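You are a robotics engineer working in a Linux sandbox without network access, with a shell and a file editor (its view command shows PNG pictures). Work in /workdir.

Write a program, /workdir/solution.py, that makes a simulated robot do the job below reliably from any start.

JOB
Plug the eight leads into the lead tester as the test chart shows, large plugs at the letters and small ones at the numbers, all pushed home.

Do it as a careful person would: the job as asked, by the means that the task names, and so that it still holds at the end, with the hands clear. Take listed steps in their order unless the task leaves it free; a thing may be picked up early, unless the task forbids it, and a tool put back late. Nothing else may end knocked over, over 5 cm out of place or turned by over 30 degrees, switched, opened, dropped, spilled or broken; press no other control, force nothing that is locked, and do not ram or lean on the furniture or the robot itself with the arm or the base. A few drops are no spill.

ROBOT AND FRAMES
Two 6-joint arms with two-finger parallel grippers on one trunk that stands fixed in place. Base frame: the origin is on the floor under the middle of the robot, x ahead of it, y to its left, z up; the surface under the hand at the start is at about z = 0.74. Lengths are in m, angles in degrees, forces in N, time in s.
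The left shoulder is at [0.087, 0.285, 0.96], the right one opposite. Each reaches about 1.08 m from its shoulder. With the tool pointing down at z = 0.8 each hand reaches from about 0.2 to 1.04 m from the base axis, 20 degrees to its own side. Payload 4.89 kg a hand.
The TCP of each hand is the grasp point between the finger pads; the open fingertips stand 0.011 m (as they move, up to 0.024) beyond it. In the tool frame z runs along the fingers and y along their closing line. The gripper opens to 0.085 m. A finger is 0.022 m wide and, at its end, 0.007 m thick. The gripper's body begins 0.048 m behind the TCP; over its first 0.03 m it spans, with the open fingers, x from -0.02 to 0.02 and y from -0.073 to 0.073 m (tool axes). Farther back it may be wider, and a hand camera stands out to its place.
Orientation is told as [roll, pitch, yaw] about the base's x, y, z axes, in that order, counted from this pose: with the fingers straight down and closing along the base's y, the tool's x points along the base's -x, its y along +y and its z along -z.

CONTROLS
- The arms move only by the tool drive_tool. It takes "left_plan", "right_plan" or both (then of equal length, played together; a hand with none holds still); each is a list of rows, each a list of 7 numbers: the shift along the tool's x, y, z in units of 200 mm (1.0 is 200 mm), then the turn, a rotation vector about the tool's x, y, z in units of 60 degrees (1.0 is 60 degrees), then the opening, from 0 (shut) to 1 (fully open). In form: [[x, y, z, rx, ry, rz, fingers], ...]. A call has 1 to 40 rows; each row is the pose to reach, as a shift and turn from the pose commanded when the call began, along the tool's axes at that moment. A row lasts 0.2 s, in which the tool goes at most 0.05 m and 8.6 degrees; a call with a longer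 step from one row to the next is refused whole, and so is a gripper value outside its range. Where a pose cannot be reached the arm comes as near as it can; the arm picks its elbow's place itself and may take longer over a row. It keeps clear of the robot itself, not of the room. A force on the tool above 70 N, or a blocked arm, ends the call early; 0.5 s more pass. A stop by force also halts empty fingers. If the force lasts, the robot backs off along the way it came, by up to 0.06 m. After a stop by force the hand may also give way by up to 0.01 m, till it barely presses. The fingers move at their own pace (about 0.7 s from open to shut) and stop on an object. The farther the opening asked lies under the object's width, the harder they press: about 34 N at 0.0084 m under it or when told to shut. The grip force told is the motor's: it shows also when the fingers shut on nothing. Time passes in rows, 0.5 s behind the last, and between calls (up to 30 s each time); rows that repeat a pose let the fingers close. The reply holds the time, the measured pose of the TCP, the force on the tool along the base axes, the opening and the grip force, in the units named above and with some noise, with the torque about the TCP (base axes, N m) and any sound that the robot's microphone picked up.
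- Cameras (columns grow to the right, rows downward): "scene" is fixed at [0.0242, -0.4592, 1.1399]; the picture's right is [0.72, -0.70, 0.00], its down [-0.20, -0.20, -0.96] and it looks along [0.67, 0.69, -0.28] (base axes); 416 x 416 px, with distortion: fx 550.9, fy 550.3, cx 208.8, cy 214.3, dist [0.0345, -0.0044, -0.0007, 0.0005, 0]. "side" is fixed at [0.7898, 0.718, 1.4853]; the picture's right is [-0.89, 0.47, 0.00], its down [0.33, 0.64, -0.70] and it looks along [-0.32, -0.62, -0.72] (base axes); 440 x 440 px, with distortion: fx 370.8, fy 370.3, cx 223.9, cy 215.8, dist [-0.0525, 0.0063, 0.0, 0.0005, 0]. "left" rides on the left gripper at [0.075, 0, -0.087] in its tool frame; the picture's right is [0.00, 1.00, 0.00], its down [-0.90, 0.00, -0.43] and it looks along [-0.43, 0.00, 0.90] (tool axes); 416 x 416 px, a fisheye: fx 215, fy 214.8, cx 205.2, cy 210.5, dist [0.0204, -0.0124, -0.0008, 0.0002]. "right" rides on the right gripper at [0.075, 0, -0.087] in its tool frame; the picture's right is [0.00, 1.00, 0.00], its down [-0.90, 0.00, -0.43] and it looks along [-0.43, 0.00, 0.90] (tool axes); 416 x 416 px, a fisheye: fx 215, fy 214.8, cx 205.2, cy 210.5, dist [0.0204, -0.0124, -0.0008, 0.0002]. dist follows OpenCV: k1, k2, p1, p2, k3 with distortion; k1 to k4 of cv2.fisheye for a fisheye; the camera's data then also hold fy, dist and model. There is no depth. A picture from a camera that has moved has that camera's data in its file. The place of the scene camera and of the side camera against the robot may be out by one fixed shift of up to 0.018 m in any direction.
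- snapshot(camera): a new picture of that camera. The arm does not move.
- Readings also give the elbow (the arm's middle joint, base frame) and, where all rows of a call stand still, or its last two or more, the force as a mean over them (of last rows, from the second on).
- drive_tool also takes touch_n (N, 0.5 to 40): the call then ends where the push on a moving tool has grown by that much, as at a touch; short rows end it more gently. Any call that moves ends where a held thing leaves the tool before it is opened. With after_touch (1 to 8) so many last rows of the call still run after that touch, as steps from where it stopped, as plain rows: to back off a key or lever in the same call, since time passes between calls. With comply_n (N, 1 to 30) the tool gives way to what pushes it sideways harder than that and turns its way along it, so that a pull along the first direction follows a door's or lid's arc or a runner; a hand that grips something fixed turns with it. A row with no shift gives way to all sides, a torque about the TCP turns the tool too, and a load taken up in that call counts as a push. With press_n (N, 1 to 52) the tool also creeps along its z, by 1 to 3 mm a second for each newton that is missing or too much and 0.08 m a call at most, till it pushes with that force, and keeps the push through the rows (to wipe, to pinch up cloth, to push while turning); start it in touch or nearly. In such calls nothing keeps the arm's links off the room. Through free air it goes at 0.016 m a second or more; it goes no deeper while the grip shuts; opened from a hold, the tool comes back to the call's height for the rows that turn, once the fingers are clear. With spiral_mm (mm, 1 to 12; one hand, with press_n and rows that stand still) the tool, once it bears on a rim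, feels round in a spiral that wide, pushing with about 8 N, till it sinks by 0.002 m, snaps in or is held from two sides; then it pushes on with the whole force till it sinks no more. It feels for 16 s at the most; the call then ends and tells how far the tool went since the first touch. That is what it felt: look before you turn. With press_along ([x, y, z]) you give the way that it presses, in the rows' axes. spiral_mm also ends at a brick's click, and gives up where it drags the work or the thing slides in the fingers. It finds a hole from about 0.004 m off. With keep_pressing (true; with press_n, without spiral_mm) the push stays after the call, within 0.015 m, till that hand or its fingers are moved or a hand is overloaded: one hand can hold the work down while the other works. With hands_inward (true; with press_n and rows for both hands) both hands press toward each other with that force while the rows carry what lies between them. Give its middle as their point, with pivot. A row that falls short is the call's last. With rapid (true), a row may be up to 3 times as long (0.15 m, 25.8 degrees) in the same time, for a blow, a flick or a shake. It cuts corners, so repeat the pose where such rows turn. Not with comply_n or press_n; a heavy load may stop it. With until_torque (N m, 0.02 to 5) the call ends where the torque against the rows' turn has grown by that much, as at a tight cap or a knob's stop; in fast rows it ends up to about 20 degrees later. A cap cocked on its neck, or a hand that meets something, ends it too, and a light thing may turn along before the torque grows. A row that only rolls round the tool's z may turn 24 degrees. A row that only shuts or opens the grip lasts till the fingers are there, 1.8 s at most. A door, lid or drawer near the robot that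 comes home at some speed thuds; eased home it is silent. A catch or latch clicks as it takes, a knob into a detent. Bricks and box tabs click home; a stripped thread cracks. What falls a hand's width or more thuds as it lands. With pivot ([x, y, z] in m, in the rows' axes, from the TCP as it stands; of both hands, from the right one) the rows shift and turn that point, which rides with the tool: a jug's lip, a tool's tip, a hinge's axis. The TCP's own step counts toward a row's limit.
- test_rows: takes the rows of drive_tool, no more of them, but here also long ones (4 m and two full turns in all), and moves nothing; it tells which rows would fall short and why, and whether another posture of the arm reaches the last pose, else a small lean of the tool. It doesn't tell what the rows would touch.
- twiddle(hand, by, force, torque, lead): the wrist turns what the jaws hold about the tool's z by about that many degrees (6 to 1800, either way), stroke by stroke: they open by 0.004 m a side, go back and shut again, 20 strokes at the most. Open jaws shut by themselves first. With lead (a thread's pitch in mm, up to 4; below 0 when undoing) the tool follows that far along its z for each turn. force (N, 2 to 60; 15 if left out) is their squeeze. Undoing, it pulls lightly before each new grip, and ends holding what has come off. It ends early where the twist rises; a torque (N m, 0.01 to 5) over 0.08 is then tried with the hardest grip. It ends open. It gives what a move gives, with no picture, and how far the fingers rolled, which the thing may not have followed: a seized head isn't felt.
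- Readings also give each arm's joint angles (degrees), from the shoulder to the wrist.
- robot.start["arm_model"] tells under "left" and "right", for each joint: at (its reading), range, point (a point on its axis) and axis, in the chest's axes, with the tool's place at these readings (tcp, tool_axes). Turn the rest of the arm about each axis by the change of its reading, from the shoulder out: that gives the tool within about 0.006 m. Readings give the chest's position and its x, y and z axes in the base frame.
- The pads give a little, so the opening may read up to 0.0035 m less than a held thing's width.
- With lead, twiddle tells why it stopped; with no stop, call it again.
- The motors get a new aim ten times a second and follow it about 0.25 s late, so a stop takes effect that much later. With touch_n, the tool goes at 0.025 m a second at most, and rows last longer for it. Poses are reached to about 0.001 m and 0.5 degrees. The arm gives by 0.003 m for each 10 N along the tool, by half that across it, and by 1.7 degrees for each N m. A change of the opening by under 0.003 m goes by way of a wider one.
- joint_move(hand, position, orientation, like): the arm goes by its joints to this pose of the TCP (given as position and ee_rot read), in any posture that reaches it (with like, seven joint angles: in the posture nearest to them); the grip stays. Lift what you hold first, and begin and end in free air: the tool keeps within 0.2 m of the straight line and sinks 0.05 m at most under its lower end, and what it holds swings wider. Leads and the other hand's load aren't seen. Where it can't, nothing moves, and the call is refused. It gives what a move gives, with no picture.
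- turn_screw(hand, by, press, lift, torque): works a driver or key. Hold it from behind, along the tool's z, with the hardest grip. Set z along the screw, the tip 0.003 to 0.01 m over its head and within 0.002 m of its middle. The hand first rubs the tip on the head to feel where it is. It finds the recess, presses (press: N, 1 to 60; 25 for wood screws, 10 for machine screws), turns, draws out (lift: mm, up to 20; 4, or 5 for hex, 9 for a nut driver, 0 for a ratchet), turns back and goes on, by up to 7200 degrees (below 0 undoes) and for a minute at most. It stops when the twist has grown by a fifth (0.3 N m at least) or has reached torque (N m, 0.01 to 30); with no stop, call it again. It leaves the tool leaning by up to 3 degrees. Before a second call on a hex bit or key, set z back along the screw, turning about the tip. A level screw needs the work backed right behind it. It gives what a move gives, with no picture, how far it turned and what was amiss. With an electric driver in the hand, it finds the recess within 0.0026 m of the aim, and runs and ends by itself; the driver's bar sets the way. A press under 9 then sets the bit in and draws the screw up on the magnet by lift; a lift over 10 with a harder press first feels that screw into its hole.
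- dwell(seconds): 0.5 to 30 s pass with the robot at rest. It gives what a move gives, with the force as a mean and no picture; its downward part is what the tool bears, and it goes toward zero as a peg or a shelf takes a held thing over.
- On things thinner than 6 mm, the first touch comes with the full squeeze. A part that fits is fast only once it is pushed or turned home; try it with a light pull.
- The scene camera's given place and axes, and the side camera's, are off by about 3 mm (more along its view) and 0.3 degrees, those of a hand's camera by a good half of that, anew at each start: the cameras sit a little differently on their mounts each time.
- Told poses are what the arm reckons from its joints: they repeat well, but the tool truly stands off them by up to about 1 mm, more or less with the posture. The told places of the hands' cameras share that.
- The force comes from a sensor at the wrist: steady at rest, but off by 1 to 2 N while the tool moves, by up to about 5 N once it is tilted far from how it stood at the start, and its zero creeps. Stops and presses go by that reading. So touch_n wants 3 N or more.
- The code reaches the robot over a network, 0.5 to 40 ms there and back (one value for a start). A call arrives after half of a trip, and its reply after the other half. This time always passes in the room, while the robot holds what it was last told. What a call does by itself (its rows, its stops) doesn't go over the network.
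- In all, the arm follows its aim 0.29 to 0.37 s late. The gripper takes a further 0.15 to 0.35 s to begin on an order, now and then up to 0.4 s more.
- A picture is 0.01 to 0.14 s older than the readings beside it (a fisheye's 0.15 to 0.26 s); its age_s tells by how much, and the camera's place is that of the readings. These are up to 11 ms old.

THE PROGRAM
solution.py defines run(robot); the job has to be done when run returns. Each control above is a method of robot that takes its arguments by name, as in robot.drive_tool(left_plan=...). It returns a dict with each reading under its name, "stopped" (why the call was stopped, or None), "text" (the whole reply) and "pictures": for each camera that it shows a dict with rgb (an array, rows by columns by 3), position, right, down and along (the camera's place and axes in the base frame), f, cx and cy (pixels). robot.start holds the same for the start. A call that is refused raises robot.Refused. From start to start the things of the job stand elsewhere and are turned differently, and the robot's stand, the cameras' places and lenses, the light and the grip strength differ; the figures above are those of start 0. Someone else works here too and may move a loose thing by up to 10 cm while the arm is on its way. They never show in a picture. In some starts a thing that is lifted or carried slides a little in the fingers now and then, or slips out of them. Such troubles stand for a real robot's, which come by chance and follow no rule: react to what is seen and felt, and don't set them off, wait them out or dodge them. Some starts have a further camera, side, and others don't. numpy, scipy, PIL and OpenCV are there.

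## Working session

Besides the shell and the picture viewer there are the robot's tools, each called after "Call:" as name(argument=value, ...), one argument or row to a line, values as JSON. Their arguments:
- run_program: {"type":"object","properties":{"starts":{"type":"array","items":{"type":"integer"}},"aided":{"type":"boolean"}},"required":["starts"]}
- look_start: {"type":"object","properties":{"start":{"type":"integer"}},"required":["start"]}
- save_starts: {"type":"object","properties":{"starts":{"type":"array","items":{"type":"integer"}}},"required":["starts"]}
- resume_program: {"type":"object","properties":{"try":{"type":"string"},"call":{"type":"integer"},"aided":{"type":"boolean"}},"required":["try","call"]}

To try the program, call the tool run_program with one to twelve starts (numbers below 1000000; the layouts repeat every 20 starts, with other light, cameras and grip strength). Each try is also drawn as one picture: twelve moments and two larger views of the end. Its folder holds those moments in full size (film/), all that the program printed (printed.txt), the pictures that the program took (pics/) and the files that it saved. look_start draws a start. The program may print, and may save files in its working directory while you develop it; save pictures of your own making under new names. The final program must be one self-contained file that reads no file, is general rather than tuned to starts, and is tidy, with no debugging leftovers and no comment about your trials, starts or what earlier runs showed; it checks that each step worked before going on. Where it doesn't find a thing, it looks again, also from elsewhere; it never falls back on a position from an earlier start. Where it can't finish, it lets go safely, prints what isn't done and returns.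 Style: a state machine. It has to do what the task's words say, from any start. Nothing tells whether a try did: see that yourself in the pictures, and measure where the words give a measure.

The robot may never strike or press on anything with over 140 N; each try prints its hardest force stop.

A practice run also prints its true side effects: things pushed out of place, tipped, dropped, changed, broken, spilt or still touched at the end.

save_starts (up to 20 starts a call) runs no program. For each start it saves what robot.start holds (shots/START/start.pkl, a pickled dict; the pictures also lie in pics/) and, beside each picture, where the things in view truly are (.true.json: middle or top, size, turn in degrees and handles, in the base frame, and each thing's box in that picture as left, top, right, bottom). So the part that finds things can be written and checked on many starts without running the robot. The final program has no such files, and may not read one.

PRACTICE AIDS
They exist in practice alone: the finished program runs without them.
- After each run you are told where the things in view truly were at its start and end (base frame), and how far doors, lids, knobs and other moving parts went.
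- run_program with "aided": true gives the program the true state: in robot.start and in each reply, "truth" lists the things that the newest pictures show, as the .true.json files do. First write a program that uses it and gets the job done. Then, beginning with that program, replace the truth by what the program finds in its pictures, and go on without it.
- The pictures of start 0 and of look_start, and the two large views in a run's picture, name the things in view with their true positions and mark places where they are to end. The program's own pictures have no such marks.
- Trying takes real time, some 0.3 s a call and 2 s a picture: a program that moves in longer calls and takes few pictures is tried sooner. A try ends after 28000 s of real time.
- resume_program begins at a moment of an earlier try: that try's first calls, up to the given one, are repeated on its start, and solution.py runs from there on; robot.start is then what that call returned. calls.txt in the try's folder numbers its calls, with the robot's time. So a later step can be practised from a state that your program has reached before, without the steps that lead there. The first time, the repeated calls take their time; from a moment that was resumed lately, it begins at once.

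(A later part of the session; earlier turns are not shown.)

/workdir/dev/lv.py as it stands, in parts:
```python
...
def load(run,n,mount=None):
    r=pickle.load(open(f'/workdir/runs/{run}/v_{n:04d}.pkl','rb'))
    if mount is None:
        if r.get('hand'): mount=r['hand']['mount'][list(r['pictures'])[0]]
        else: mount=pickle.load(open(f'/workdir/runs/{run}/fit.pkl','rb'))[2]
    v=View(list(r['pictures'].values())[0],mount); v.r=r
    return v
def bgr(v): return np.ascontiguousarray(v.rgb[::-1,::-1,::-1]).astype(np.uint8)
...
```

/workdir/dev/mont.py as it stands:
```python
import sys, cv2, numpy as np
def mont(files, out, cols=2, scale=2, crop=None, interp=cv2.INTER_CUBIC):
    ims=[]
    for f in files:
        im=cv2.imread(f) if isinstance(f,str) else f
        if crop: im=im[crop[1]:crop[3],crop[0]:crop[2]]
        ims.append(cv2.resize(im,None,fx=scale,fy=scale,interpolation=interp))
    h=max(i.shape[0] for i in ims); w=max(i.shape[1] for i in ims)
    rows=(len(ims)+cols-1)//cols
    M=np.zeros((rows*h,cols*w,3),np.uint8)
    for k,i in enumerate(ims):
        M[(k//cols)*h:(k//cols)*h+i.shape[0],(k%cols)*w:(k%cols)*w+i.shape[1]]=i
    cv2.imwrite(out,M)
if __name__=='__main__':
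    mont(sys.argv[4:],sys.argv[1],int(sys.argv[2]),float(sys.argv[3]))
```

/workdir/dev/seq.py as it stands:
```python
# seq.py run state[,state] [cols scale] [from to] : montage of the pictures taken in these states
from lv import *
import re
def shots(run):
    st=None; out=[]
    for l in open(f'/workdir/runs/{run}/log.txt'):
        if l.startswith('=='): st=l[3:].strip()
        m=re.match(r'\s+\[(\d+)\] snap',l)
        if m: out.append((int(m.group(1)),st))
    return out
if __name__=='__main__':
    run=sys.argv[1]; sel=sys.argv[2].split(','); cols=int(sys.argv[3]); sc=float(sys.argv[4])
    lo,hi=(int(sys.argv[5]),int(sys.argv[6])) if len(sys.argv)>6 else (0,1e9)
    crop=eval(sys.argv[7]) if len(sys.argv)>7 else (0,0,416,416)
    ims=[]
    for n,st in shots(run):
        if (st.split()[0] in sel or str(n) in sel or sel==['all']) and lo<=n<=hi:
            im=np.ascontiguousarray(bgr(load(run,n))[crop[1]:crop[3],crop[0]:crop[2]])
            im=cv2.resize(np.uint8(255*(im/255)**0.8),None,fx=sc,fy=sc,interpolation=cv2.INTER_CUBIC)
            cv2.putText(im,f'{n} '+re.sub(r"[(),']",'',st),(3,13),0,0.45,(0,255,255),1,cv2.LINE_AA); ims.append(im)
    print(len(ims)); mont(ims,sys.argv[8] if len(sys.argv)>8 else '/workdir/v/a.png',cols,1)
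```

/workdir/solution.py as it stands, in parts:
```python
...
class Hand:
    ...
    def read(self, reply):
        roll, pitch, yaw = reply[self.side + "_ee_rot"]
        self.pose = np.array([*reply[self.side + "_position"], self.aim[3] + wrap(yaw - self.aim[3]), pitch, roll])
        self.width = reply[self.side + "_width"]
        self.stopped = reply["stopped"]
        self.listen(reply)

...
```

```bash
cd /workdir; grep -c DROP runs/032_*/printed.txt; grep -o "DROP" runs/032_*/printed.txt | wc -l; cd dev; python - <<'EOF'
from seq import *
ims=[]
for run in ['032_start142','032_start144','032_start147','032_start151']:
    for n,st in [x for x in shots(run) if x[1].startswith('check')][-2:]:
        im=np.ascontiguousarray(bgr(load(run,n))[110:340,50:366]); im=cv2.resize(np.uint8(255*(im/255)**0.8),None,fx=1.5,fy=1.5,interpolation=cv2.INTER_CUBIC)
        cv2.putText(im,run,(3,13),0,0.45,(0,255,255),1,cv2.LINE_AA); ims.append(im)
mont(ims,'/workdir/v/a.png',4,1)
EOF
```

```text
runs/032_start142/printed.txt:3
runs/032_start144/printed.txt:3
runs/032_start147/printed.txt:0
runs/032_start151/printed.txt:4
10
```

View /workdir/v/a.png

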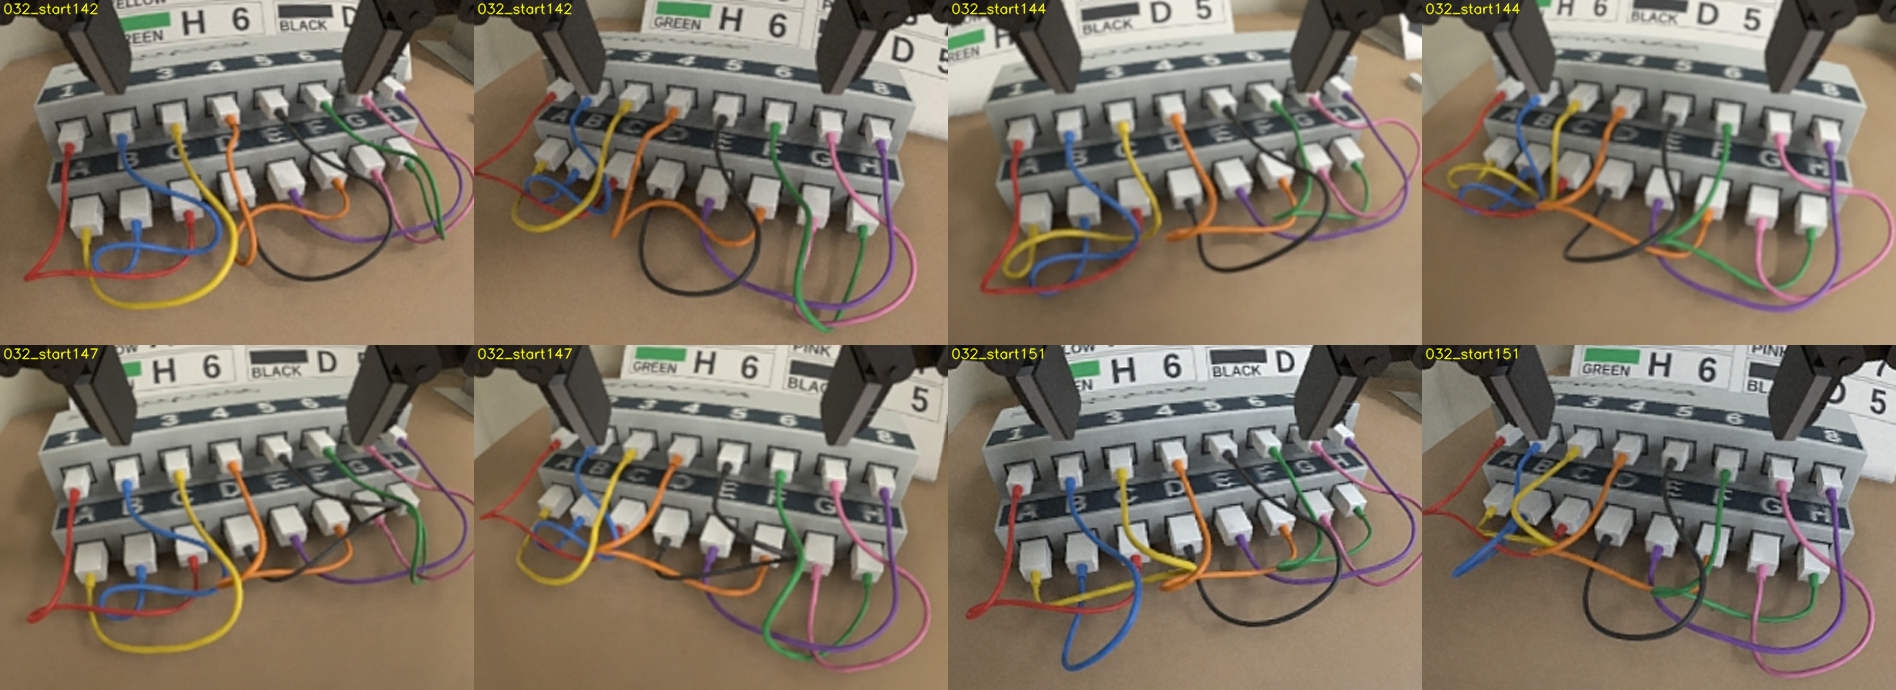

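Call:
run_program(
  starts=[200,203,209,212,213,216],
)

```text
start 200: the program ran to its end; ended at 863 s after 406 calls; force stops 0; side effects: none; picture: runs/033_start200/film.png
truly, at the start (base frame, m): red test lead middle [0.59, 0.415, 0.743]; red lead large plug middle [0.692, 0.405, 0.747], turned -114.0 degrees; red lead small plug middle [0.635, 0.398, 0.746], turned -114.0 degrees; orange test lead middle [0.514, -0.019, 0.743]; orange lead large plug middle [0.61, -0.041, 0.747], turned -128.0 degrees; orange lead small plug middle [0.553, -0.035, 0.746], turned -128.0 degrees; yellow test lead middle [0.425, 0.184, 0.743]; yellow lead large plug middle [0.525, 0.208, 0.747], turned -83.0 degrees; yellow lead small plug middle [0.48, 0.172, 0.746], turned -83.0 degrees; green test lead middle [0.435, 0.012, 0.743]; green lead large plug middle [0.534, 0.038, 0.747], turned -82.0 degrees; green lead small plug middle [0.49, 0.001, 0.746], turned -82.0 degrees; blue test lead middle [0.492, 0.466, 0.743]; blue lead large plug middle [0.594, 0.456, 0.747], turned -102.0 degrees; blue lead small plug middle [0.54, 0.437, 0.746], turned -102.0 degrees; purple test lead middle [0.426, 0.102, 0.743]
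truly, at the end (base frame, m): red test lead middle [0.645, 0.294, 0.775]; red lead large plug middle [0.666, 0.247, 0.761], turned -114.0 degrees; red lead small plug middle [0.728, 0.302, 0.808], turned -113.0 degrees; orange test lead middle [0.594, 0.182, 0.794]; orange lead large plug middle [0.622, 0.142, 0.761], turned -115.0 degrees; orange lead small plug middle [0.684, 0.198, 0.807], turned -113.0 degrees; yellow test lead middle [0.625, 0.283, 0.789]; yellow lead large plug middle [0.696, 0.316, 0.761], turned -112.0 degrees; yellow lead small plug middle [0.699, 0.233, 0.807], turned -112.0 degrees; green test lead middle [0.577, 0.146, 0.78]; green lead large plug middle [0.592, 0.073, 0.761], turned -115.0 degrees; green lead small plug middle [0.654, 0.128, 0.807], turned -112.0 degrees; blue test lead middle [0.651, 0.291, 0.776]; blue lead large plug middle [0.682, 0.282, 0.761], turned -115.0 degrees; blue lead small plug middle [0.714, 0.268, 0.808], turned -113.0 degrees; purple test lead middle [0.56, 0.131, 0.78]
All plugs are home.

start 203: the program ran to its end; ended at 834 s after 405 calls; force stops 0; side effects: none; picture: runs/033_start203/film.png
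truly, at the start (base frame, m): red test lead middle [0.368, 0.241, 0.743]; red lead large plug middle [0.462, 0.199, 0.747], turned -121.0 degrees; red lead small plug middle [0.404, 0.198, 0.746], turned -121.0 degrees; orange test lead middle [0.413, -0.173, 0.743]; orange lead large plug middle [0.511, -0.199, 0.747], turned -112.0 degrees; orange lead small plug middle [0.457, -0.21, 0.746], turned -111.0 degrees; yellow test lead middle [0.338, 0.057, 0.743]; yellow lead large plug middle [0.437, 0.03, 0.747], turned -120.0 degrees; yellow lead small plug middle [0.38, 0.028, 0.746], turned -120.0 degrees; green test lead middle [0.375, -0.12, 0.743]; green lead large plug middle [0.475, -0.1, 0.747], turned -82.0 degrees; green lead small plug middle [0.429, -0.137, 0.746], turned -88.0 degrees; blue test lead middle [0.364, 0.306, 0.743]; blue lead large plug middle [0.454, 0.256, 0.747], turned -126.0 degrees; blue lead small plug middle [0.396, 0.26, 0.746], turned -126.0 degrees; purple test lead middle [0.336, -0.046, 0.743]
truly, at the end (base frame, m): red test lead middle [0.473, 0.149, 0.78]; red lead large plug middle [0.524, 0.093, 0.761], turned -86.0 degrees; red lead small plug middle [0.552, 0.171, 0.808], turned -85.0 degrees; orange test lead middle [0.491, 0.04, 0.782]; orange lead large plug middle [0.535, -0.02, 0.761], turned -87.0 degrees; orange lead small plug middle [0.563, 0.058, 0.807], turned -85.0 degrees; yellow test lead middle [0.474, 0.101, 0.788]; yellow lead large plug middle [0.517, 0.168, 0.761], turned -84.0 degrees; yellow lead small plug middle [0.559, 0.096, 0.807], turned -84.0 degrees; green test lead middle [0.492, -0.039, 0.78]; green lead large plug middle [0.542, -0.096, 0.761], turned -87.0 degrees; green lead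 small plug middle [0.57, -0.018, 0.807], turned -84.0 degrees; blue test lead middle [0.489, 0.124, 0.775]; blue lead large plug middle [0.52, 0.131, 0.761], turned -87.0 degrees; blue lead small plug middle [0.555, 0.134, 0.808], turned -85.0 degrees; purple test lead middle [0.486, -0.06, 0.785]
All plugs are home.

start 209: the program ran to its end; ended at 891 s after 424 calls; force stops 0; side effects: none; picture: runs/033_start209/film.png
truly, at the start (base frame, m): red test lead middle [0.37, 0.241, 0.743]; red lead large plug middle [0.468, 0.21, 0.747], turned -121.0 degrees; red lead small plug middle [0.411, 0.21, 0.746], turned -121.0 degrees; orange test lead middle [0.273, -0.133, 0.743]; orange lead large plug middle [0.367, -0.174, 0.747], turned -120.0 degrees; orange lead small plug middle [0.309, -0.176, 0.746], turned -120.0 degrees; yellow test lead middle [0.33, 0.099, 0.743]; yellow lead large plug middle [0.431, 0.082, 0.747], turned -106.0 degrees; yellow lead small plug middle [0.375, 0.067, 0.746], turned -106.0 degrees; green test lead middle [0.382, -0.145, 0.743]; green lead large plug middle [0.473, -0.133, 0.747], turned -72.0 degrees; green lead small plug middle [0.436, -0.177, 0.746], turned -72.0 degrees; blue test lead middle [0.296, 0.283, 0.743]; blue lead large plug middle [0.395, 0.31, 0.747], turned -81.0 degrees; blue lead small plug middle [0.352, 0.273, 0.746], turned -81.0 degrees; purple test lead middle [0.356, 0.007, 0.743]
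truly, at the end (base frame, m): red test lead middle [0.487, 0.105, 0.764]; red lead large plug middle [0.526, 0.062, 0.761], turned -96.0 degrees; red lead small plug middle [0.567, 0.135, 0.808], turned -95.0 degrees; orange test lead middle [0.472, 0.008, 0.782]; orange lead large plug middle [0.517, -0.051, 0.761], turned -96.0 degrees; orange lead small plug middle [0.558, 0.021, 0.808], turned -94.0 degrees; yellow test lead middle [0.505, 0.099, 0.78]; yellow lead large plug middle [0.533, 0.138, 0.761], turned -96.0 degrees; yellow lead small plug middle [0.561, 0.059, 0.808], turned -95.0 degrees; green test lead middle [0.473, -0.06, 0.774]; green lead large plug middle [0.51, -0.127, 0.761], turned -96.0 degrees; green lead small plug middle [0.551, -0.055, 0.807], turned -93.0 degrees; blue test lead middle [0.495, 0.103, 0.777]; blue lead large plug middle [0.529, 0.1, 0.761], turned -96.0 degrees; blue lead small plug middle [0.564, 0.097, 0.808], turned -95.0 degrees; purple test lead middle [0.463, -0.08, 0.776]
All plugs are home.

start 212: the program ran to its end; ended at 864 s after 422 calls; force stops 0; side effects: none; picture: runs/033_start212/film.png
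truly, at the start (base frame, m): red test lead middle [0.342, 0.305, 0.743]; red lead large plug middle [0.439, 0.336, 0.747], turned -78.0 degrees; red lead small plug middle [0.397, 0.297, 0.746], turned -78.0 degrees; orange test lead middle [0.41, -0.126, 0.743]; orange lead large plug middle [0.507, -0.094, 0.747], turned -77.0 degrees; orange lead small plug middle [0.465, -0.134, 0.746], turned -78.0 degrees; yellow test lead middle [0.278, 0.151, 0.743]; yellow lead large plug middle [0.38, 0.146, 0.747], turned -100.0 degrees; yellow lead small plug middle [0.327, 0.124, 0.746], turned -100.0 degrees; green test lead middle [0.289, 0.011, 0.743]; green lead large plug middle [0.389, -0.011, 0.747], turned -108.0 degrees; green lead small plug middle [0.333, -0.024, 0.746], turned -108.0 degrees; blue test lead middle [0.284, 0.398, 0.743]; blue lead large plug middle [0.387, 0.394, 0.747], turned -99.0 degrees; blue lead small plug middle [0.334, 0.371, 0.746], turned -99.0 degrees; purple test lead middle [0.314, 0.092, 0.743]
truly, at the end (base frame, m): red test lead middle [0.426, 0.204, 0.783]; red lead large plug middle [0.485, 0.159, 0.761], turned -72.0 degrees; red lead small plug middle [0.492, 0.241, 0.807], turned -70.0 degrees; orange test lead middle [0.468, 0.103, 0.778]; orange lead large plug middle [0.524, 0.051, 0.761], turned -71.0 degrees; orange lead small plug middle [0.531, 0.134, 0.807], turned -72.0 degrees; yellow test lead middle [0.429, 0.156, 0.787]; yellow lead large plug middle [0.46, 0.229, 0.761], turned -69.0 degrees; yellow lead small plug middle [0.518, 0.17, 0.807], turned -69.0 degrees; green test lead middle [0.486, 0.021, 0.777]; green lead large plug middle [0.549, -0.02, 0.761], turned -72.0 degrees; green lead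 small plug middle [0.557, 0.063, 0.808], turned -70.0 degrees; blue test lead middle [0.427, 0.167, 0.802]; blue lead large plug middle [0.472, 0.194, 0.761], turned -72.0 degrees; blue lead small plug middle [0.505, 0.205, 0.807], turned -68.0 degrees; purple test lead middle [0.487, 0.001, 0.786]
All plugs are home.

start 213: the program ran to its end; ended at 873 s after 405 calls; force stops 0; side effects: none; picture: runs/033_start213/film.png
truly, at the start (base frame, m): red test lead middle [0.284, 0.228, 0.743]; red lead large plug middle [0.387, 0.223, 0.747], turned -99.0 degrees; red lead small plug middle [0.333, 0.202, 0.746], turned -99.0 degrees; orange test lead middle [0.376, -0.168, 0.743]; orange lead large plug middle [0.476, -0.193, 0.747], turned -112.0 degrees; orange lead small plug middle [0.419, -0.203, 0.746], turned -112.0 degrees; yellow test lead middle [0.248, 0.024, 0.743]; yellow lead large plug middle [0.35, 0.032, 0.747], turned -92.0 degrees; yellow lead small plug middle [0.3, 0.004, 0.746], turned -92.0 degrees; green test lead middle [0.273, -0.115, 0.743]; green lead large plug middle [0.375, -0.101, 0.747], turned -89.0 degrees; green lead small plug middle [0.326, -0.133, 0.746], turned -89.0 degrees; blue test lead middle [0.31, 0.284, 0.743]; blue lead large plug middle [0.41, 0.304, 0.747], turned -85.0 degrees; blue lead small plug middle [0.364, 0.27, 0.746], turned -85.0 degrees; purple test lead middle [0.305, -0.035, 0.743]
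truly, at the end (base frame, m): red test lead middle [0.418, 0.14, 0.77]; red lead large plug middle [0.468, 0.087, 0.761], turned -75.0 degrees; red lead small plug middle [0.481, 0.169, 0.807], turned -74.0 degrees; orange test lead middle [0.445, 0.027, 0.784]; orange lead large plug middle [0.501, -0.022, 0.761], turned -74.0 degrees; orange lead small plug middle [0.513, 0.06, 0.807], turned -73.0 degrees; yellow test lead middle [0.41, 0.091, 0.788]; yellow lead large plug middle [0.447, 0.159, 0.761], turned -73.0 degrees; yellow lead small plug middle [0.502, 0.096, 0.808], turned -73.0 degrees; green test lead middle [0.459, -0.073, 0.788]; green lead large plug middle [0.522, -0.095, 0.761], turned -76.0 degrees; green lead small plug middle [0.535, -0.013, 0.807], turned -73.0 degrees; blue test lead middle [0.414, 0.091, 0.792]; blue lead large plug middle [0.458, 0.123, 0.761], turned -74.0 degrees; blue lead small plug middle [0.492, 0.132, 0.807], turned -72.0 degrees; purple test lead middle [0.46, -0.069, 0.788]
All plugs are home.

start 216: the program ran to its end; ended at 868 s after 406 calls; force stops 0; side effects: none; picture: runs/033_start216/film.png
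truly, at the start (base frame, m): red test lead middle [0.412, 0.368, 0.743]; red lead large plug middle [0.508, 0.329, 0.747], turned -123.0 degrees; red lead small plug middle [0.45, 0.331, 0.746], turned -123.0 degrees; orange test lead middle [0.335, -0.107, 0.743]; orange lead large plug middle [0.42, -0.05, 0.747], turned -62.0 degrees; orange lead small plug middle [0.391, -0.099, 0.746], turned -63.0 degrees; yellow test lead middle [0.248, 0.14, 0.743]; yellow lead large plug middle [0.349, 0.129, 0.747], turned -103.0 degrees; yellow lead small plug middle [0.295, 0.11, 0.746], turned -103.0 degrees; green test lead middle [0.387, 0.004, 0.743]; green lead large plug middle [0.478, 0.051, 0.747], turned -69.0 degrees; green lead small plug middle [0.443, 0.006, 0.746], turned -69.0 degrees; blue test lead middle [0.259, 0.433, 0.743]; blue lead large plug middle [0.359, 0.411, 0.747], turned -109.0 degrees; blue lead small plug middle [0.303, 0.398, 0.746], turned -109.0 degrees; purple test lead middle [0.253, 0.047, 0.743]
truly, at the end (base frame, m): red test lead middle [0.51, 0.172, 0.779]; red lead large plug middle [0.527, 0.138, 0.761], turned -94.0 degrees; red lead small plug middle [0.567, 0.212, 0.808], turned -94.0 degrees; orange test lead middle [0.486, 0.092, 0.782]; orange lead large plug middle [0.52, 0.025, 0.761], turned -95.0 degrees; orange lead small plug middle [0.56, 0.098, 0.807], turned -93.0 degrees; yellow test lead middle [0.501, 0.174, 0.778]; yellow lead large plug middle [0.532, 0.214, 0.761], turned -93.0 degrees; yellow lead small plug middle [0.562, 0.136, 0.808], turned -94.0 degrees; green test lead middle [0.473, 0.011, 0.777]; green lead large plug middle [0.516, -0.051, 0.761], turned -94.0 degrees; green lead small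 plug middle [0.555, 0.022, 0.808], turned -94.0 degrees; blue test lead middle [0.501, 0.186, 0.774]; blue lead large plug middle [0.53, 0.177, 0.761], turned -95.0 degrees; blue lead small plug middle [0.565, 0.174, 0.808], turned -94.0 degrees; purple test lead middle [0.466, -0.008, 0.784]
All plugs are home.
```

```bash
cd /workdir; md5sum solution.py; ls runs | tail -7; ls runs/033_start200 runs/033_start200/film; ls runs/033_start200/pics | tail -8; tail -12 runs/033_start200/calls.txt | cut -c1-200
```

```text
dc5ffd8af04b5cb7a5fed789f8fc517c  solution.py
032_start151
033_start200
033_start203
033_start209
033_start212
033_start213
033_start216
runs/033_start200:
calls.txt
film
film.png
pics
printed.txt
solution.py

runs/033_start200/film:
00_0s.png
01_27s.png
02_67s.png
03_106s.png
04_144s.png
05_185s.png
06_269s.png
07_342s.png
08_436s.png
09_550s.png
10_767s.png
11_863s.png
447_left.json
447_left.png
449_left.json
449_left.png
451_left.json
451_left.png
453_left.json
453_left.png
395 845.1 s drive_tool
396 848.1 s drive_tool
397 848.1 s snapshot
398 852.3 s drive_tool
399 852.3 s snapshot
400 855.6 s drive_tool
401 855.6 s snapshot
402 857.5 s drive_tool
403 857.5 s snapshot
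404 859.4 s drive_tool
405 859.4 s snapshot
406 862.8 s drive_tool
```

```bash
cd /workdir/dev; cat > ends.py <<'EOF'
import sys,glob,cv2,numpy as np
from mont import mont
ims=[]
for run in sorted(glob.glob(f'/workdir/runs/{sys.argv[1]}_*')):
    for p in sorted(glob.glob(run+'/pics/*.png'),key=lambda p:int(p.split('/')[-1].split('_')[0]))[-3:]:
        im=cv2.imread(p)[::-1,::-1][110:340,45:371]
        im=cv2.resize(np.uint8(255*(im/255)**0.8),None,fx=1.9,fy=1.9,interpolation=cv2.INTER_CUBIC)
        cv2.putText(im,run.split('/')[-1]+' '+p.split('/')[-1],(3,15),0,0.55,(0,255,255),1,cv2.LINE_AA); ims.append(im)
mont(ims[:9],'/workdir/v/a.png',3,1); mont(ims[9:],'/workdir/v/b.png',3,1)
EOF
python ends.py 033
```

```text
(no output)
```

View /workdir/v/a.png

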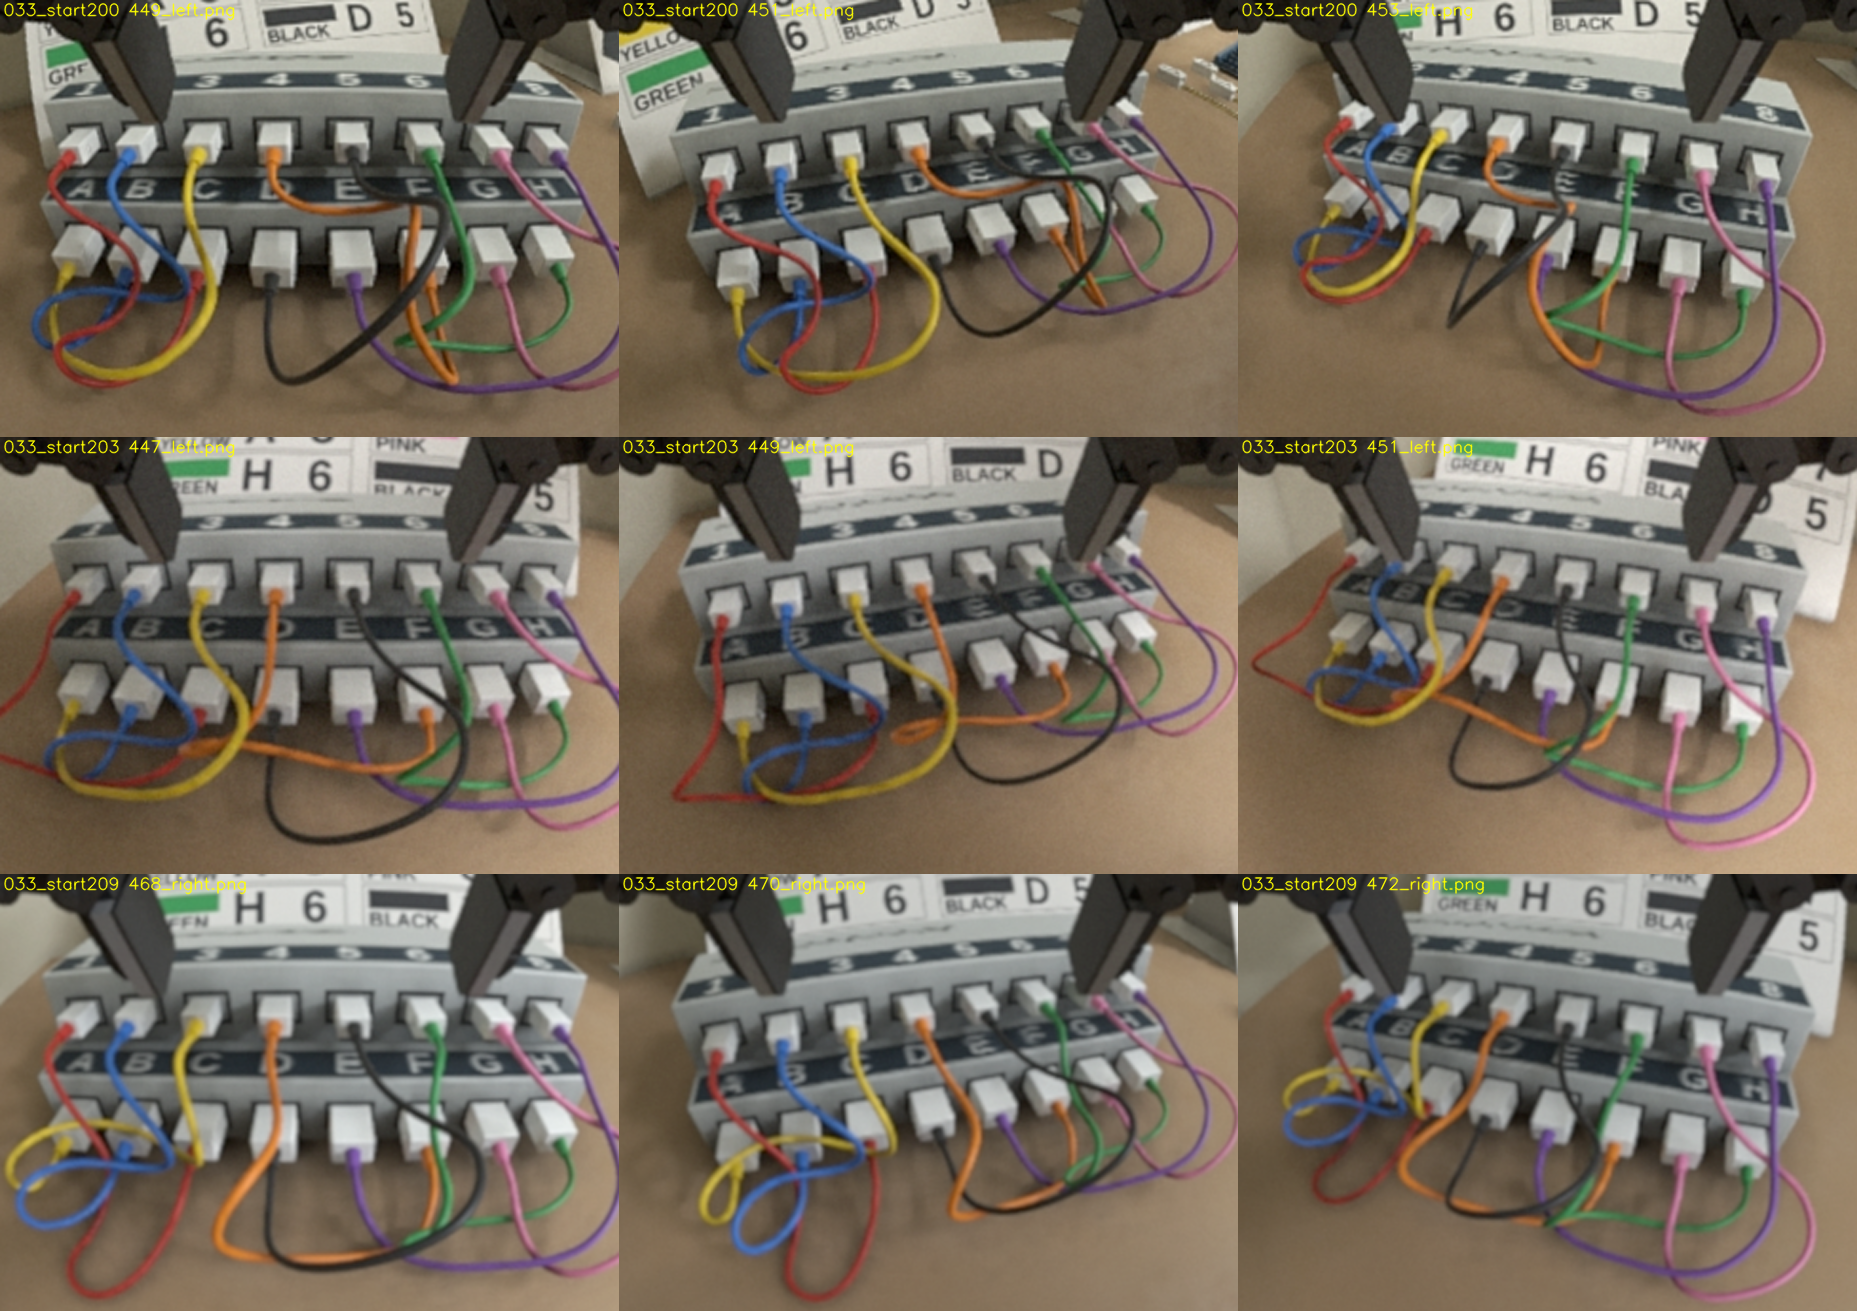

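View /workdir/v/b.png

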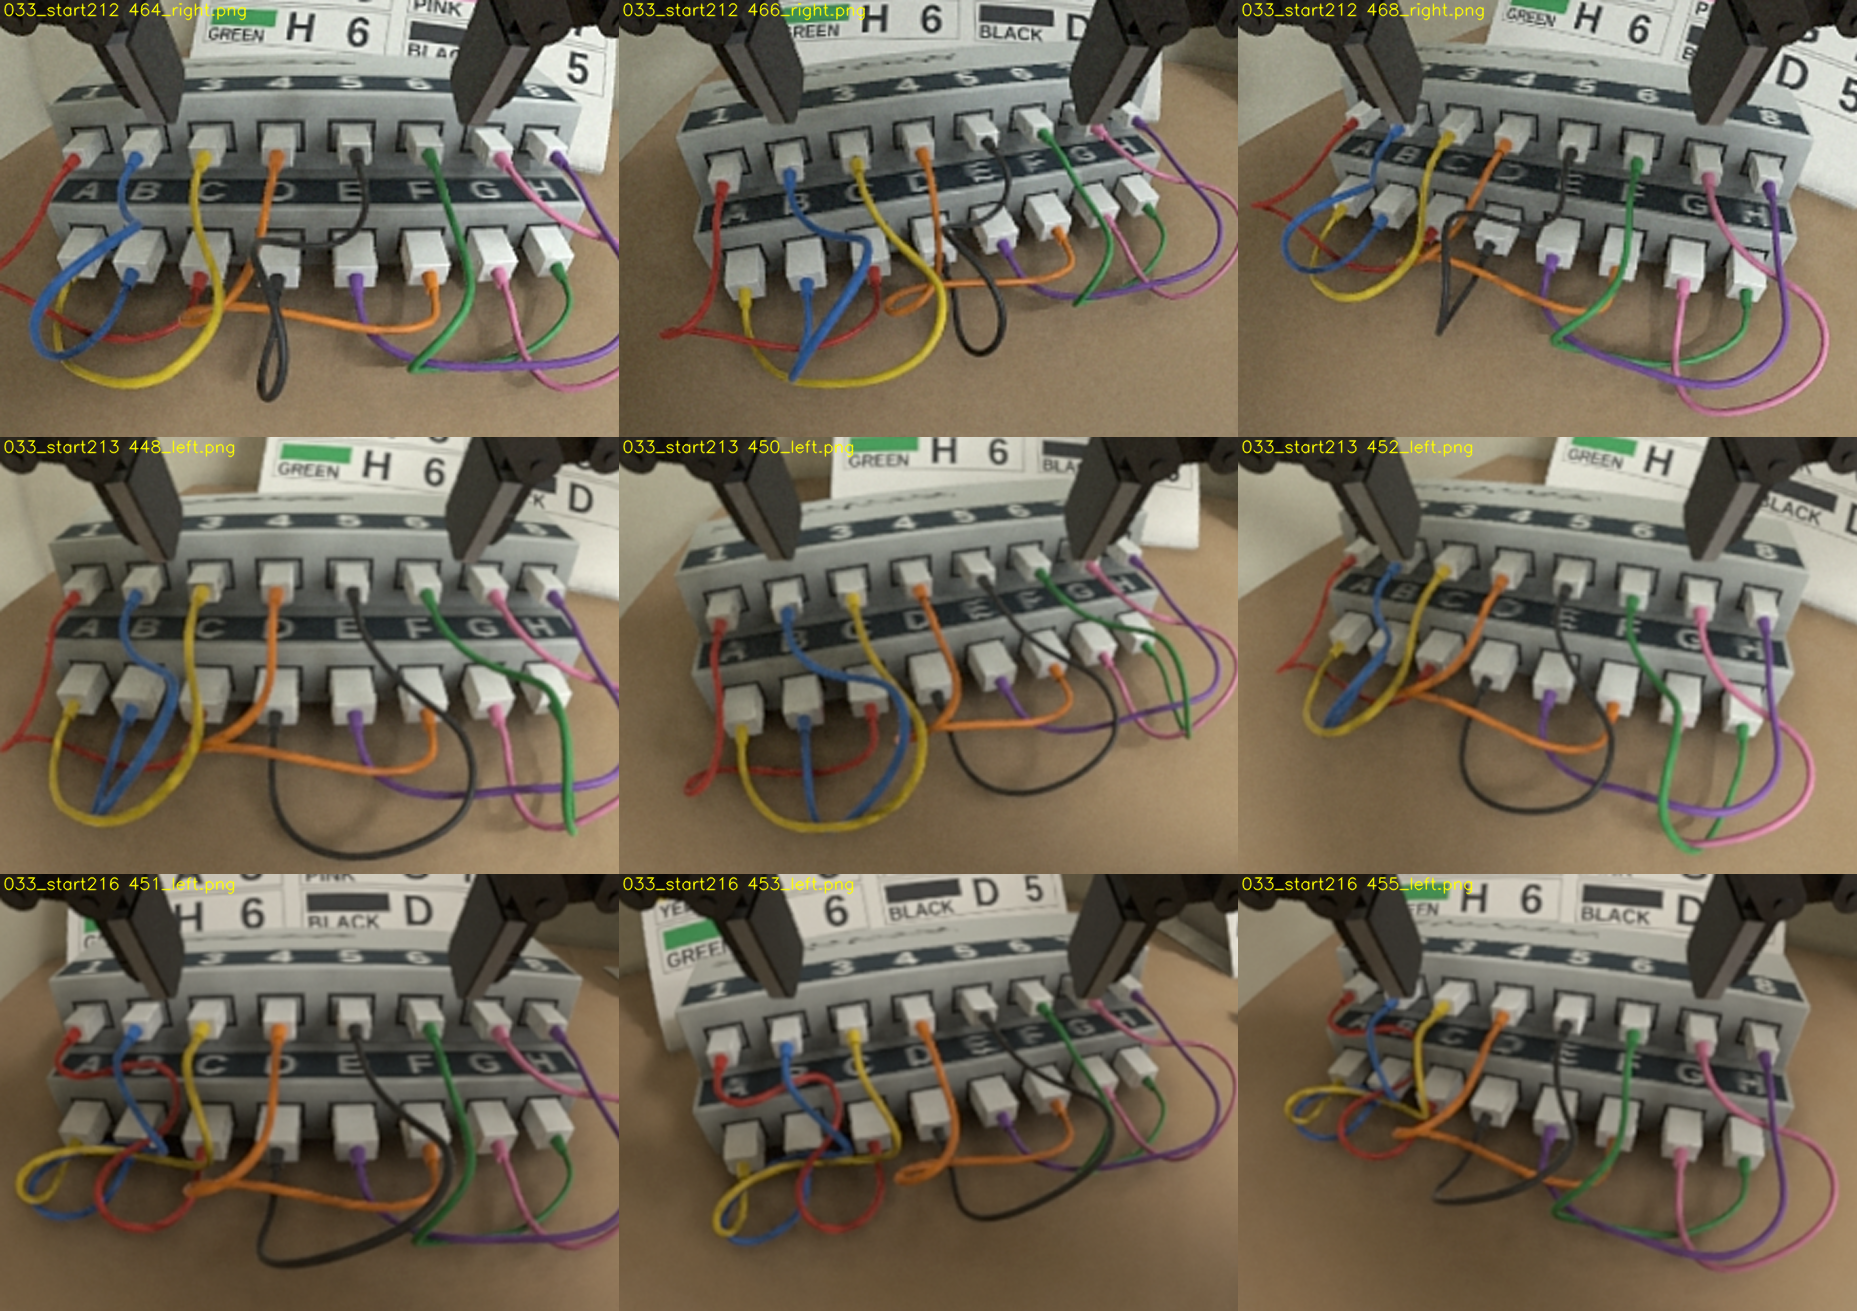

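Call:
run_program(
  starts=[305,308,310,314,317,318],
)

```text
start 305: the program ran to its end; ended at 940 s after 434 calls; force stops 0; side effects: none; picture: runs/034_start305/film.png
truly, at the start (base frame, m): red test lead middle [0.524, 0.378, 0.743]; red lead large plug middle [0.627, 0.371, 0.747], turned -101.0 degrees; red lead small plug middle [0.573, 0.35, 0.746], turned -101.0 degrees; orange test lead middle [0.563, -0.083, 0.743]; orange lead large plug middle [0.663, -0.061, 0.747], turned -84.0 degrees; orange lead small plug middle [0.618, -0.096, 0.746], turned -84.0 degrees; yellow test lead middle [0.447, 0.171, 0.743]; yellow lead large plug middle [0.541, 0.213, 0.747], turned -72.0 degrees; yellow lead small plug middle [0.503, 0.169, 0.746], turned -72.0 degrees; green test lead middle [0.443, 0.077, 0.744]; green lead large plug middle [0.519, 0.009, 0.747], turned -135.0 degrees; green lead small plug middle [0.469, 0.032, 0.746], turned -132.0 degrees; blue test lead middle [0.471, 0.459, 0.743]; blue lead large plug middle [0.567, 0.425, 0.747], turned -116.0 degrees; blue lead small plug middle [0.51, 0.42, 0.746], turned -116.0 degrees; purple test lead middle [0.47, 0.096, 0.744]
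truly, at the end (base frame, m): red test lead middle [0.569, 0.276, 0.78]; red lead large plug middle [0.62, 0.221, 0.761], turned -83.0 degrees; red lead small plug middle [0.644, 0.301, 0.807], turned -81.0 degrees; orange test lead middle [0.589, 0.166, 0.785]; orange lead large plug middle [0.637, 0.109, 0.761], turned -83.0 degrees; orange lead small plug middle [0.661, 0.188, 0.807], turned -81.0 degrees; yellow test lead middle [0.563, 0.237, 0.79]; yellow lead large plug middle [0.609, 0.297, 0.761], turned -83.0 degrees; yellow lead small plug middle [0.655, 0.226, 0.808], turned -81.0 degrees; green test lead middle [0.597, 0.088, 0.78]; green lead large plug middle [0.649, 0.033, 0.761], turned -82.0 degrees; green lead small plug middle [0.672, 0.113, 0.808], turned -81.0 degrees; blue test lead middle [0.583, 0.242, 0.778]; blue lead large plug middle [0.615, 0.259, 0.761], turned -83.0 degrees; blue lead small plug middle [0.649, 0.263, 0.807], turned -78.0 degrees; purple test lead middle [0.602, 0.065, 0.78]
All plugs are home.

start 308: the program ran to its end; ended at 886 s after 405 calls; force stops 0; side effects: none; picture: runs/034_start308/film.png
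truly, at the start (base frame, m): red test lead middle [0.413, 0.201, 0.743]; red lead large plug middle [0.513, 0.215, 0.747], turned -104.0 degrees; red lead small plug middle [0.458, 0.198, 0.746], turned -104.0 degrees; orange test lead middle [0.345, -0.204, 0.743]; orange lead large plug middle [0.446, -0.224, 0.747], turned -107.0 degrees; orange lead small plug middle [0.39, -0.238, 0.746], turned -108.0 degrees; yellow test lead middle [0.336, -0.005, 0.743]; yellow lead large plug middle [0.438, -0.016, 0.747], turned -103.0 degrees; yellow lead small plug middle [0.383, -0.035, 0.746], turned -103.0 degrees; green test lead middle [0.304, -0.123, 0.743]; green lead large plug middle [0.401, -0.157, 0.747], turned -116.0 degrees; green lead small plug middle [0.344, -0.163, 0.746], turned -116.0 degrees; blue test lead middle [0.312, 0.202, 0.743]; blue lead large plug middle [0.4, 0.254, 0.747], turned -66.0 degrees; blue lead small plug middle [0.368, 0.207, 0.746], turned -66.0 degrees; purple test lead middle [0.382, -0.087, 0.743]
truly, at the end (base frame, m): red test lead middle [0.504, 0.104, 0.799]; red lead large plug middle [0.547, 0.062, 0.761], turned -102.0 degrees; red lead small plug middle [0.594, 0.13, 0.808], turned -99.0 degrees; orange test lead middle [0.501, 0.019, 0.783]; orange lead large plug middle [0.528, -0.051, 0.761], turned -101.0 degrees; orange lead small plug middle [0.575, 0.017, 0.807], turned -99.0 degrees; yellow test lead middle [0.498, 0.091, 0.793]; yellow lead large plug middle [0.56, 0.135, 0.761], turned -99.0 degrees; yellow lead small plug middle [0.581, 0.055, 0.808], turned -98.0 degrees; green test lead middle [0.485, -0.057, 0.779]; green lead large plug middle [0.515, -0.126, 0.761], turned -101.0 degrees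; green lead small plug middle [0.562, -0.058, 0.807], turned -99.0 degrees; blue test lead middle [0.501, 0.101, 0.794]; blue lead large plug middle [0.553, 0.099, 0.761], turned -101.0 degrees; blue lead small plug middle [0.588, 0.092, 0.808], turned -98.0 degrees; purple test lead middle [0.471, -0.077, 0.784]
All plugs are home.

start 310: the program ran to its end; ended at 957 s after 461 calls; force stops 0; side effects: none; picture: runs/034_start310/film.png
truly, at the start (base frame, m): red test lead middle [0.258, 0.218, 0.743]; red lead large plug middle [0.346, 0.271, 0.747], turned -65.0 degrees; red lead small plug middle [0.314, 0.223, 0.746], turned -66.0 degrees; orange test lead middle [0.366, -0.101, 0.743]; orange lead large plug middle [0.466, -0.126, 0.747], turned -112.0 degrees; orange lead small plug middle [0.409, -0.135, 0.746], turned -112.0 degrees; yellow test lead middle [0.299, 0.102, 0.745]; yellow lead large plug middle [0.401, 0.11, 0.747], turned -99.0 degrees; yellow lead small plug middle [0.348, 0.087, 0.746], turned -99.0 degrees; green test lead middle [0.289, -0.043, 0.743]; green lead large plug middle [0.392, -0.043, 0.747], turned -96.0 degrees; green lead small plug middle [0.34, -0.067, 0.746], turned -96.0 degrees; blue test lead middle [0.406, 0.242, 0.743]; blue lead large plug middle [0.498, 0.287, 0.747], turned -70.0 degrees; blue lead small plug middle [0.462, 0.242, 0.746], turned -70.0 degrees; purple test lead middle [0.259, 0.072, 0.744]
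truly, at the end (base frame, m): red test lead middle [0.496, 0.217, 0.78]; red lead large plug middle [0.532, 0.151, 0.761], turned -100.0 degrees; red lead small plug middle [0.578, 0.221, 0.807], turned -98.0 degrees; orange test lead middle [0.488, 0.108, 0.784]; orange lead large plug middle [0.515, 0.039, 0.761], turned -101.0 degrees; orange lead small plug middle [0.561, 0.108, 0.807], turned -99.0 degrees; yellow test lead middle [0.483, 0.175, 0.787]; yellow lead large plug middle [0.543, 0.226, 0.761], turned -98.0 degrees; yellow lead small plug middle [0.567, 0.146, 0.807], turned -98.0 degrees; green test lead middle [0.473, 0.032, 0.779]; green lead large plug middle [0.504, -0.036, 0.761], turned -100.0 degrees; green lead small plug middle [0.55, 0.033, 0.807], turned -98.0 degrees; blue test lead middle [0.483, 0.189, 0.794]; blue lead large plug middle [0.538, 0.189, 0.761], turned -101.0 degrees; blue lead small plug middle [0.572, 0.183, 0.808], turned -98.0 degrees; purple test lead middle [0.469, 0.008, 0.781]
All plugs are home.

start 314: the program ran to its end; ended at 878 s after 407 calls; force stops 0; side effects: none; picture: runs/034_start314/film.png
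truly, at the start (base frame, m): red test lead middle [0.473, 0.391, 0.743]; red lead large plug middle [0.572, 0.364, 0.747], turned -112.0 degrees; red lead small plug middle [0.516, 0.355, 0.746], turned -112.0 degrees; orange test lead middle [0.406, -0.047, 0.743]; orange lead large plug middle [0.508, -0.048, 0.747], turned -97.0 degrees; orange lead small plug middle [0.456, -0.072, 0.746], turned -97.0 degrees; yellow test lead middle [0.432, 0.191, 0.743]; yellow lead large plug middle [0.535, 0.193, 0.747], turned -95.0 degrees; yellow lead small plug middle [0.483, 0.167, 0.746], turned -95.0 degrees; green test lead middle [0.463, 0.082, 0.743]; green lead large plug middle [0.566, 0.084, 0.747], turned -101.0 degrees; green lead small plug middle [0.512, 0.064, 0.746], turned -101.0 degrees; blue test lead middle [0.388, 0.474, 0.743]; blue lead large plug middle [0.485, 0.442, 0.747], turned -115.0 degrees; blue lead small plug middle [0.428, 0.435, 0.746], turned -115.0 degrees; purple test lead middle [0.45, 0.122, 0.743]
truly, at the end (base frame, m): red test lead middle [0.627, 0.245, 0.764]; red lead large plug middle [0.661, 0.198, 0.761], turned -101.0 degrees; red lead small plug middle [0.707, 0.267, 0.808], turned -99.0 degrees; orange test lead middle [0.616, 0.154, 0.782]; orange lead large plug middle [0.643, 0.085, 0.761], turned -100.0 degrees; orange lead small plug middle [0.69, 0.154, 0.807], turned -98.0 degrees; yellow test lead middle [0.642, 0.235, 0.781]; yellow lead large plug middle [0.673, 0.272, 0.761], turned -100.0 degrees; yellow lead small plug middle [0.696, 0.192, 0.808], turned -99.0 degrees; green test lead middle [0.595, 0.073, 0.783]; green lead large plug middle [0.632, 0.01, 0.761], turned -101.0 degrees; green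 lead small plug middle [0.678, 0.079, 0.807], turned -100.0 degrees; blue test lead middle [0.633, 0.24, 0.776]; blue lead large plug middle [0.667, 0.234, 0.761], turned -99.0 degrees; blue lead small plug middle [0.702, 0.229, 0.808], turned -99.0 degrees; purple test lead middle [0.587, 0.058, 0.784]
All plugs are home.

start 317: the program ran to its end; ended at 922 s after 409 calls; force stops 0; side effects: none; picture: runs/034_start317/film.png
truly, at the start (base frame, m): red test lead middle [0.454, 0.247, 0.743]; red lead large plug middle [0.544, 0.296, 0.747], turned -68.0 degrees; red lead small plug middle [0.51, 0.25, 0.746], turned -68.0 degrees; orange test lead middle [0.328, -0.218, 0.743]; orange lead large plug middle [0.428, -0.198, 0.747], turned -85.0 degrees; orange lead small plug middle [0.382, -0.232, 0.746], turned -85.0 degrees; yellow test lead middle [0.377, 0.046, 0.743]; yellow lead large plug middle [0.47, 0.087, 0.747], turned -73.0 degrees; yellow lead small plug middle [0.432, 0.043, 0.746], turned -73.0 degrees; green test lead middle [0.427, -0.071, 0.743]; green lead large plug middle [0.522, -0.033, 0.747], turned -74.0 degrees; green lead small plug middle [0.483, -0.075, 0.746], turned -74.0 degrees; blue test lead middle [0.257, 0.273, 0.743]; blue lead large plug middle [0.359, 0.276, 0.747], turned -95.0 degrees; blue lead small plug middle [0.308, 0.25, 0.746], turned -95.0 degrees; purple test lead middle [0.306, -0.039, 0.743]
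truly, at the end (base frame, m): red test lead middle [0.533, 0.117, 0.777]; red lead large plug middle [0.577, 0.057, 0.761], turned -86.0 degrees; red lead small plug middle [0.605, 0.135, 0.807], turned -85.0 degrees; orange test lead middle [0.541, 0.003, 0.787]; orange lead large plug middle [0.587, -0.056, 0.761], turned -87.0 degrees; orange lead small plug middle [0.615, 0.021, 0.808], turned -83.0 degrees; yellow test lead middle [0.521, 0.076, 0.79]; yellow lead large plug middle [0.57, 0.133, 0.761], turned -87.0 degrees; yellow lead small plug middle [0.612, 0.06, 0.807], turned -85.0 degrees; green test lead middle [0.544, -0.076, 0.775]; green lead large plug middle [0.594, -0.132, 0.761], turned -87.0 degrees; green lead small plug middle [0.622, -0.054, 0.808], turned -85.0 degrees; blue test lead middle [0.525, 0.103, 0.801]; blue lead large plug middle [0.574, 0.095, 0.761], turned -86.0 degrees; blue lead small plug middle [0.609, 0.098, 0.807], turned -85.0 degrees; purple test lead middle [0.54, -0.097, 0.783]
All plugs are home.

start 318: the program ran to its end; ended at 868 s after 409 calls; force stops 0; side effects: none; picture: runs/034_start318/film.png
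truly, at the start (base frame, m): red test lead middle [0.434, 0.264, 0.743]; red lead large plug middle [0.535, 0.282, 0.747], turned -86.0 degrees; red lead small plug middle [0.488, 0.249, 0.746], turned -86.0 degrees; orange test lead middle [0.513, -0.149, 0.743]; orange lead large plug middle [0.606, -0.106, 0.747], turned -71.0 degrees; orange lead small plug middle [0.569, -0.15, 0.746], turned -71.0 degrees; yellow test lead middle [0.527, 0.138, 0.743]; yellow lead large plug middle [0.622, 0.102, 0.747], turned -117.0 degrees; yellow lead small plug middle [0.565, 0.098, 0.746], turned -117.0 degrees; green test lead middle [0.527, -0.008, 0.743]; green lead large plug middle [0.628, -0.014, 0.747], turned -115.0 degrees; green lead small plug middle [0.571, -0.02, 0.746], turned -115.0 degrees; blue test lead middle [0.397, 0.362, 0.743]; blue lead large plug middle [0.5, 0.357, 0.747], turned -99.0 degrees; blue lead small plug middle [0.447, 0.336, 0.746], turned -99.0 degrees; purple test lead middle [0.408, 0.007, 0.743]
truly, at the end (base frame, m): red test lead middle [0.653, 0.215, 0.783]; red lead large plug middle [0.689, 0.148, 0.761], turned -99.0 degrees; red lead small plug middle [0.733, 0.219, 0.808], turned -97.0 degrees; orange test lead middle [0.644, 0.104, 0.784]; orange lead large plug middle [0.675, 0.035, 0.761], turned -99.0 degrees; orange lead small plug middle [0.719, 0.106, 0.807], turned -97.0 degrees; yellow test lead middle [0.641, 0.174, 0.798]; yellow lead large plug middle [0.698, 0.223, 0.761], turned -97.0 degrees; yellow lead small plug middle [0.724, 0.143, 0.808], turned -96.0 degrees; green test lead middle [0.629, -0.014, 0.797]; green lead large plug middle [0.666, -0.04, 0.761], turned -99.0 degrees; green lead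 small plug middle [0.71, 0.03, 0.807], turned -96.0 degrees; blue test lead middle [0.662, 0.185, 0.776]; blue lead large plug middle [0.694, 0.186, 0.761], turned -99.0 degrees; blue lead small plug middle [0.729, 0.181, 0.808], turned -97.0 degrees; purple test lead middle [0.62, 0.006, 0.789]
All plugs are home.
```

```bash
cd /workdir/dev; python ends.py 034; cd ..; md5sum solution.py runs/03[34]_*/solution.py | cut -c1-32 | sort | uniq -c; python - <<'EOF'
import glob,json,numpy as np
for run in sorted(glob.glob('runs/03[34]_*')):
    ps=sorted(glob.glob(run+'/pics/*.json'),key=lambda p:int(p.split('/')[-1].split('_')[0]))
    print(run,len(ps))
print(open(ps[-1]).read()[:900])
EOF
```

```text
     13 dc5ffd8af04b5cb7a5fed789f8fc517c
runs/033_start200 118
runs/033_start203 118
runs/033_start209 121
runs/033_start212 121
runs/033_start213 118
runs/033_start216 118
runs/034_start305 126
runs/034_start308 118
runs/034_start310 129
runs/034_start314 118
runs/034_start317 118
runs/034_start318 118
{"position": [0.5176, 0.0509, 0.941], "right": [-0.1388, 0.9903, -0.0011], "down": [0.6312, 0.0893, 0.7704], "along": [0.7631, 0.1061, -0.6376], "f": 215.0, "cx": 205.2, "cy": 210.5, "fy": 214.8, "dist": [0.0204, -0.0124, -0.0008, 0.0002], "model": "fisheye", "age_s": 0.21}
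```

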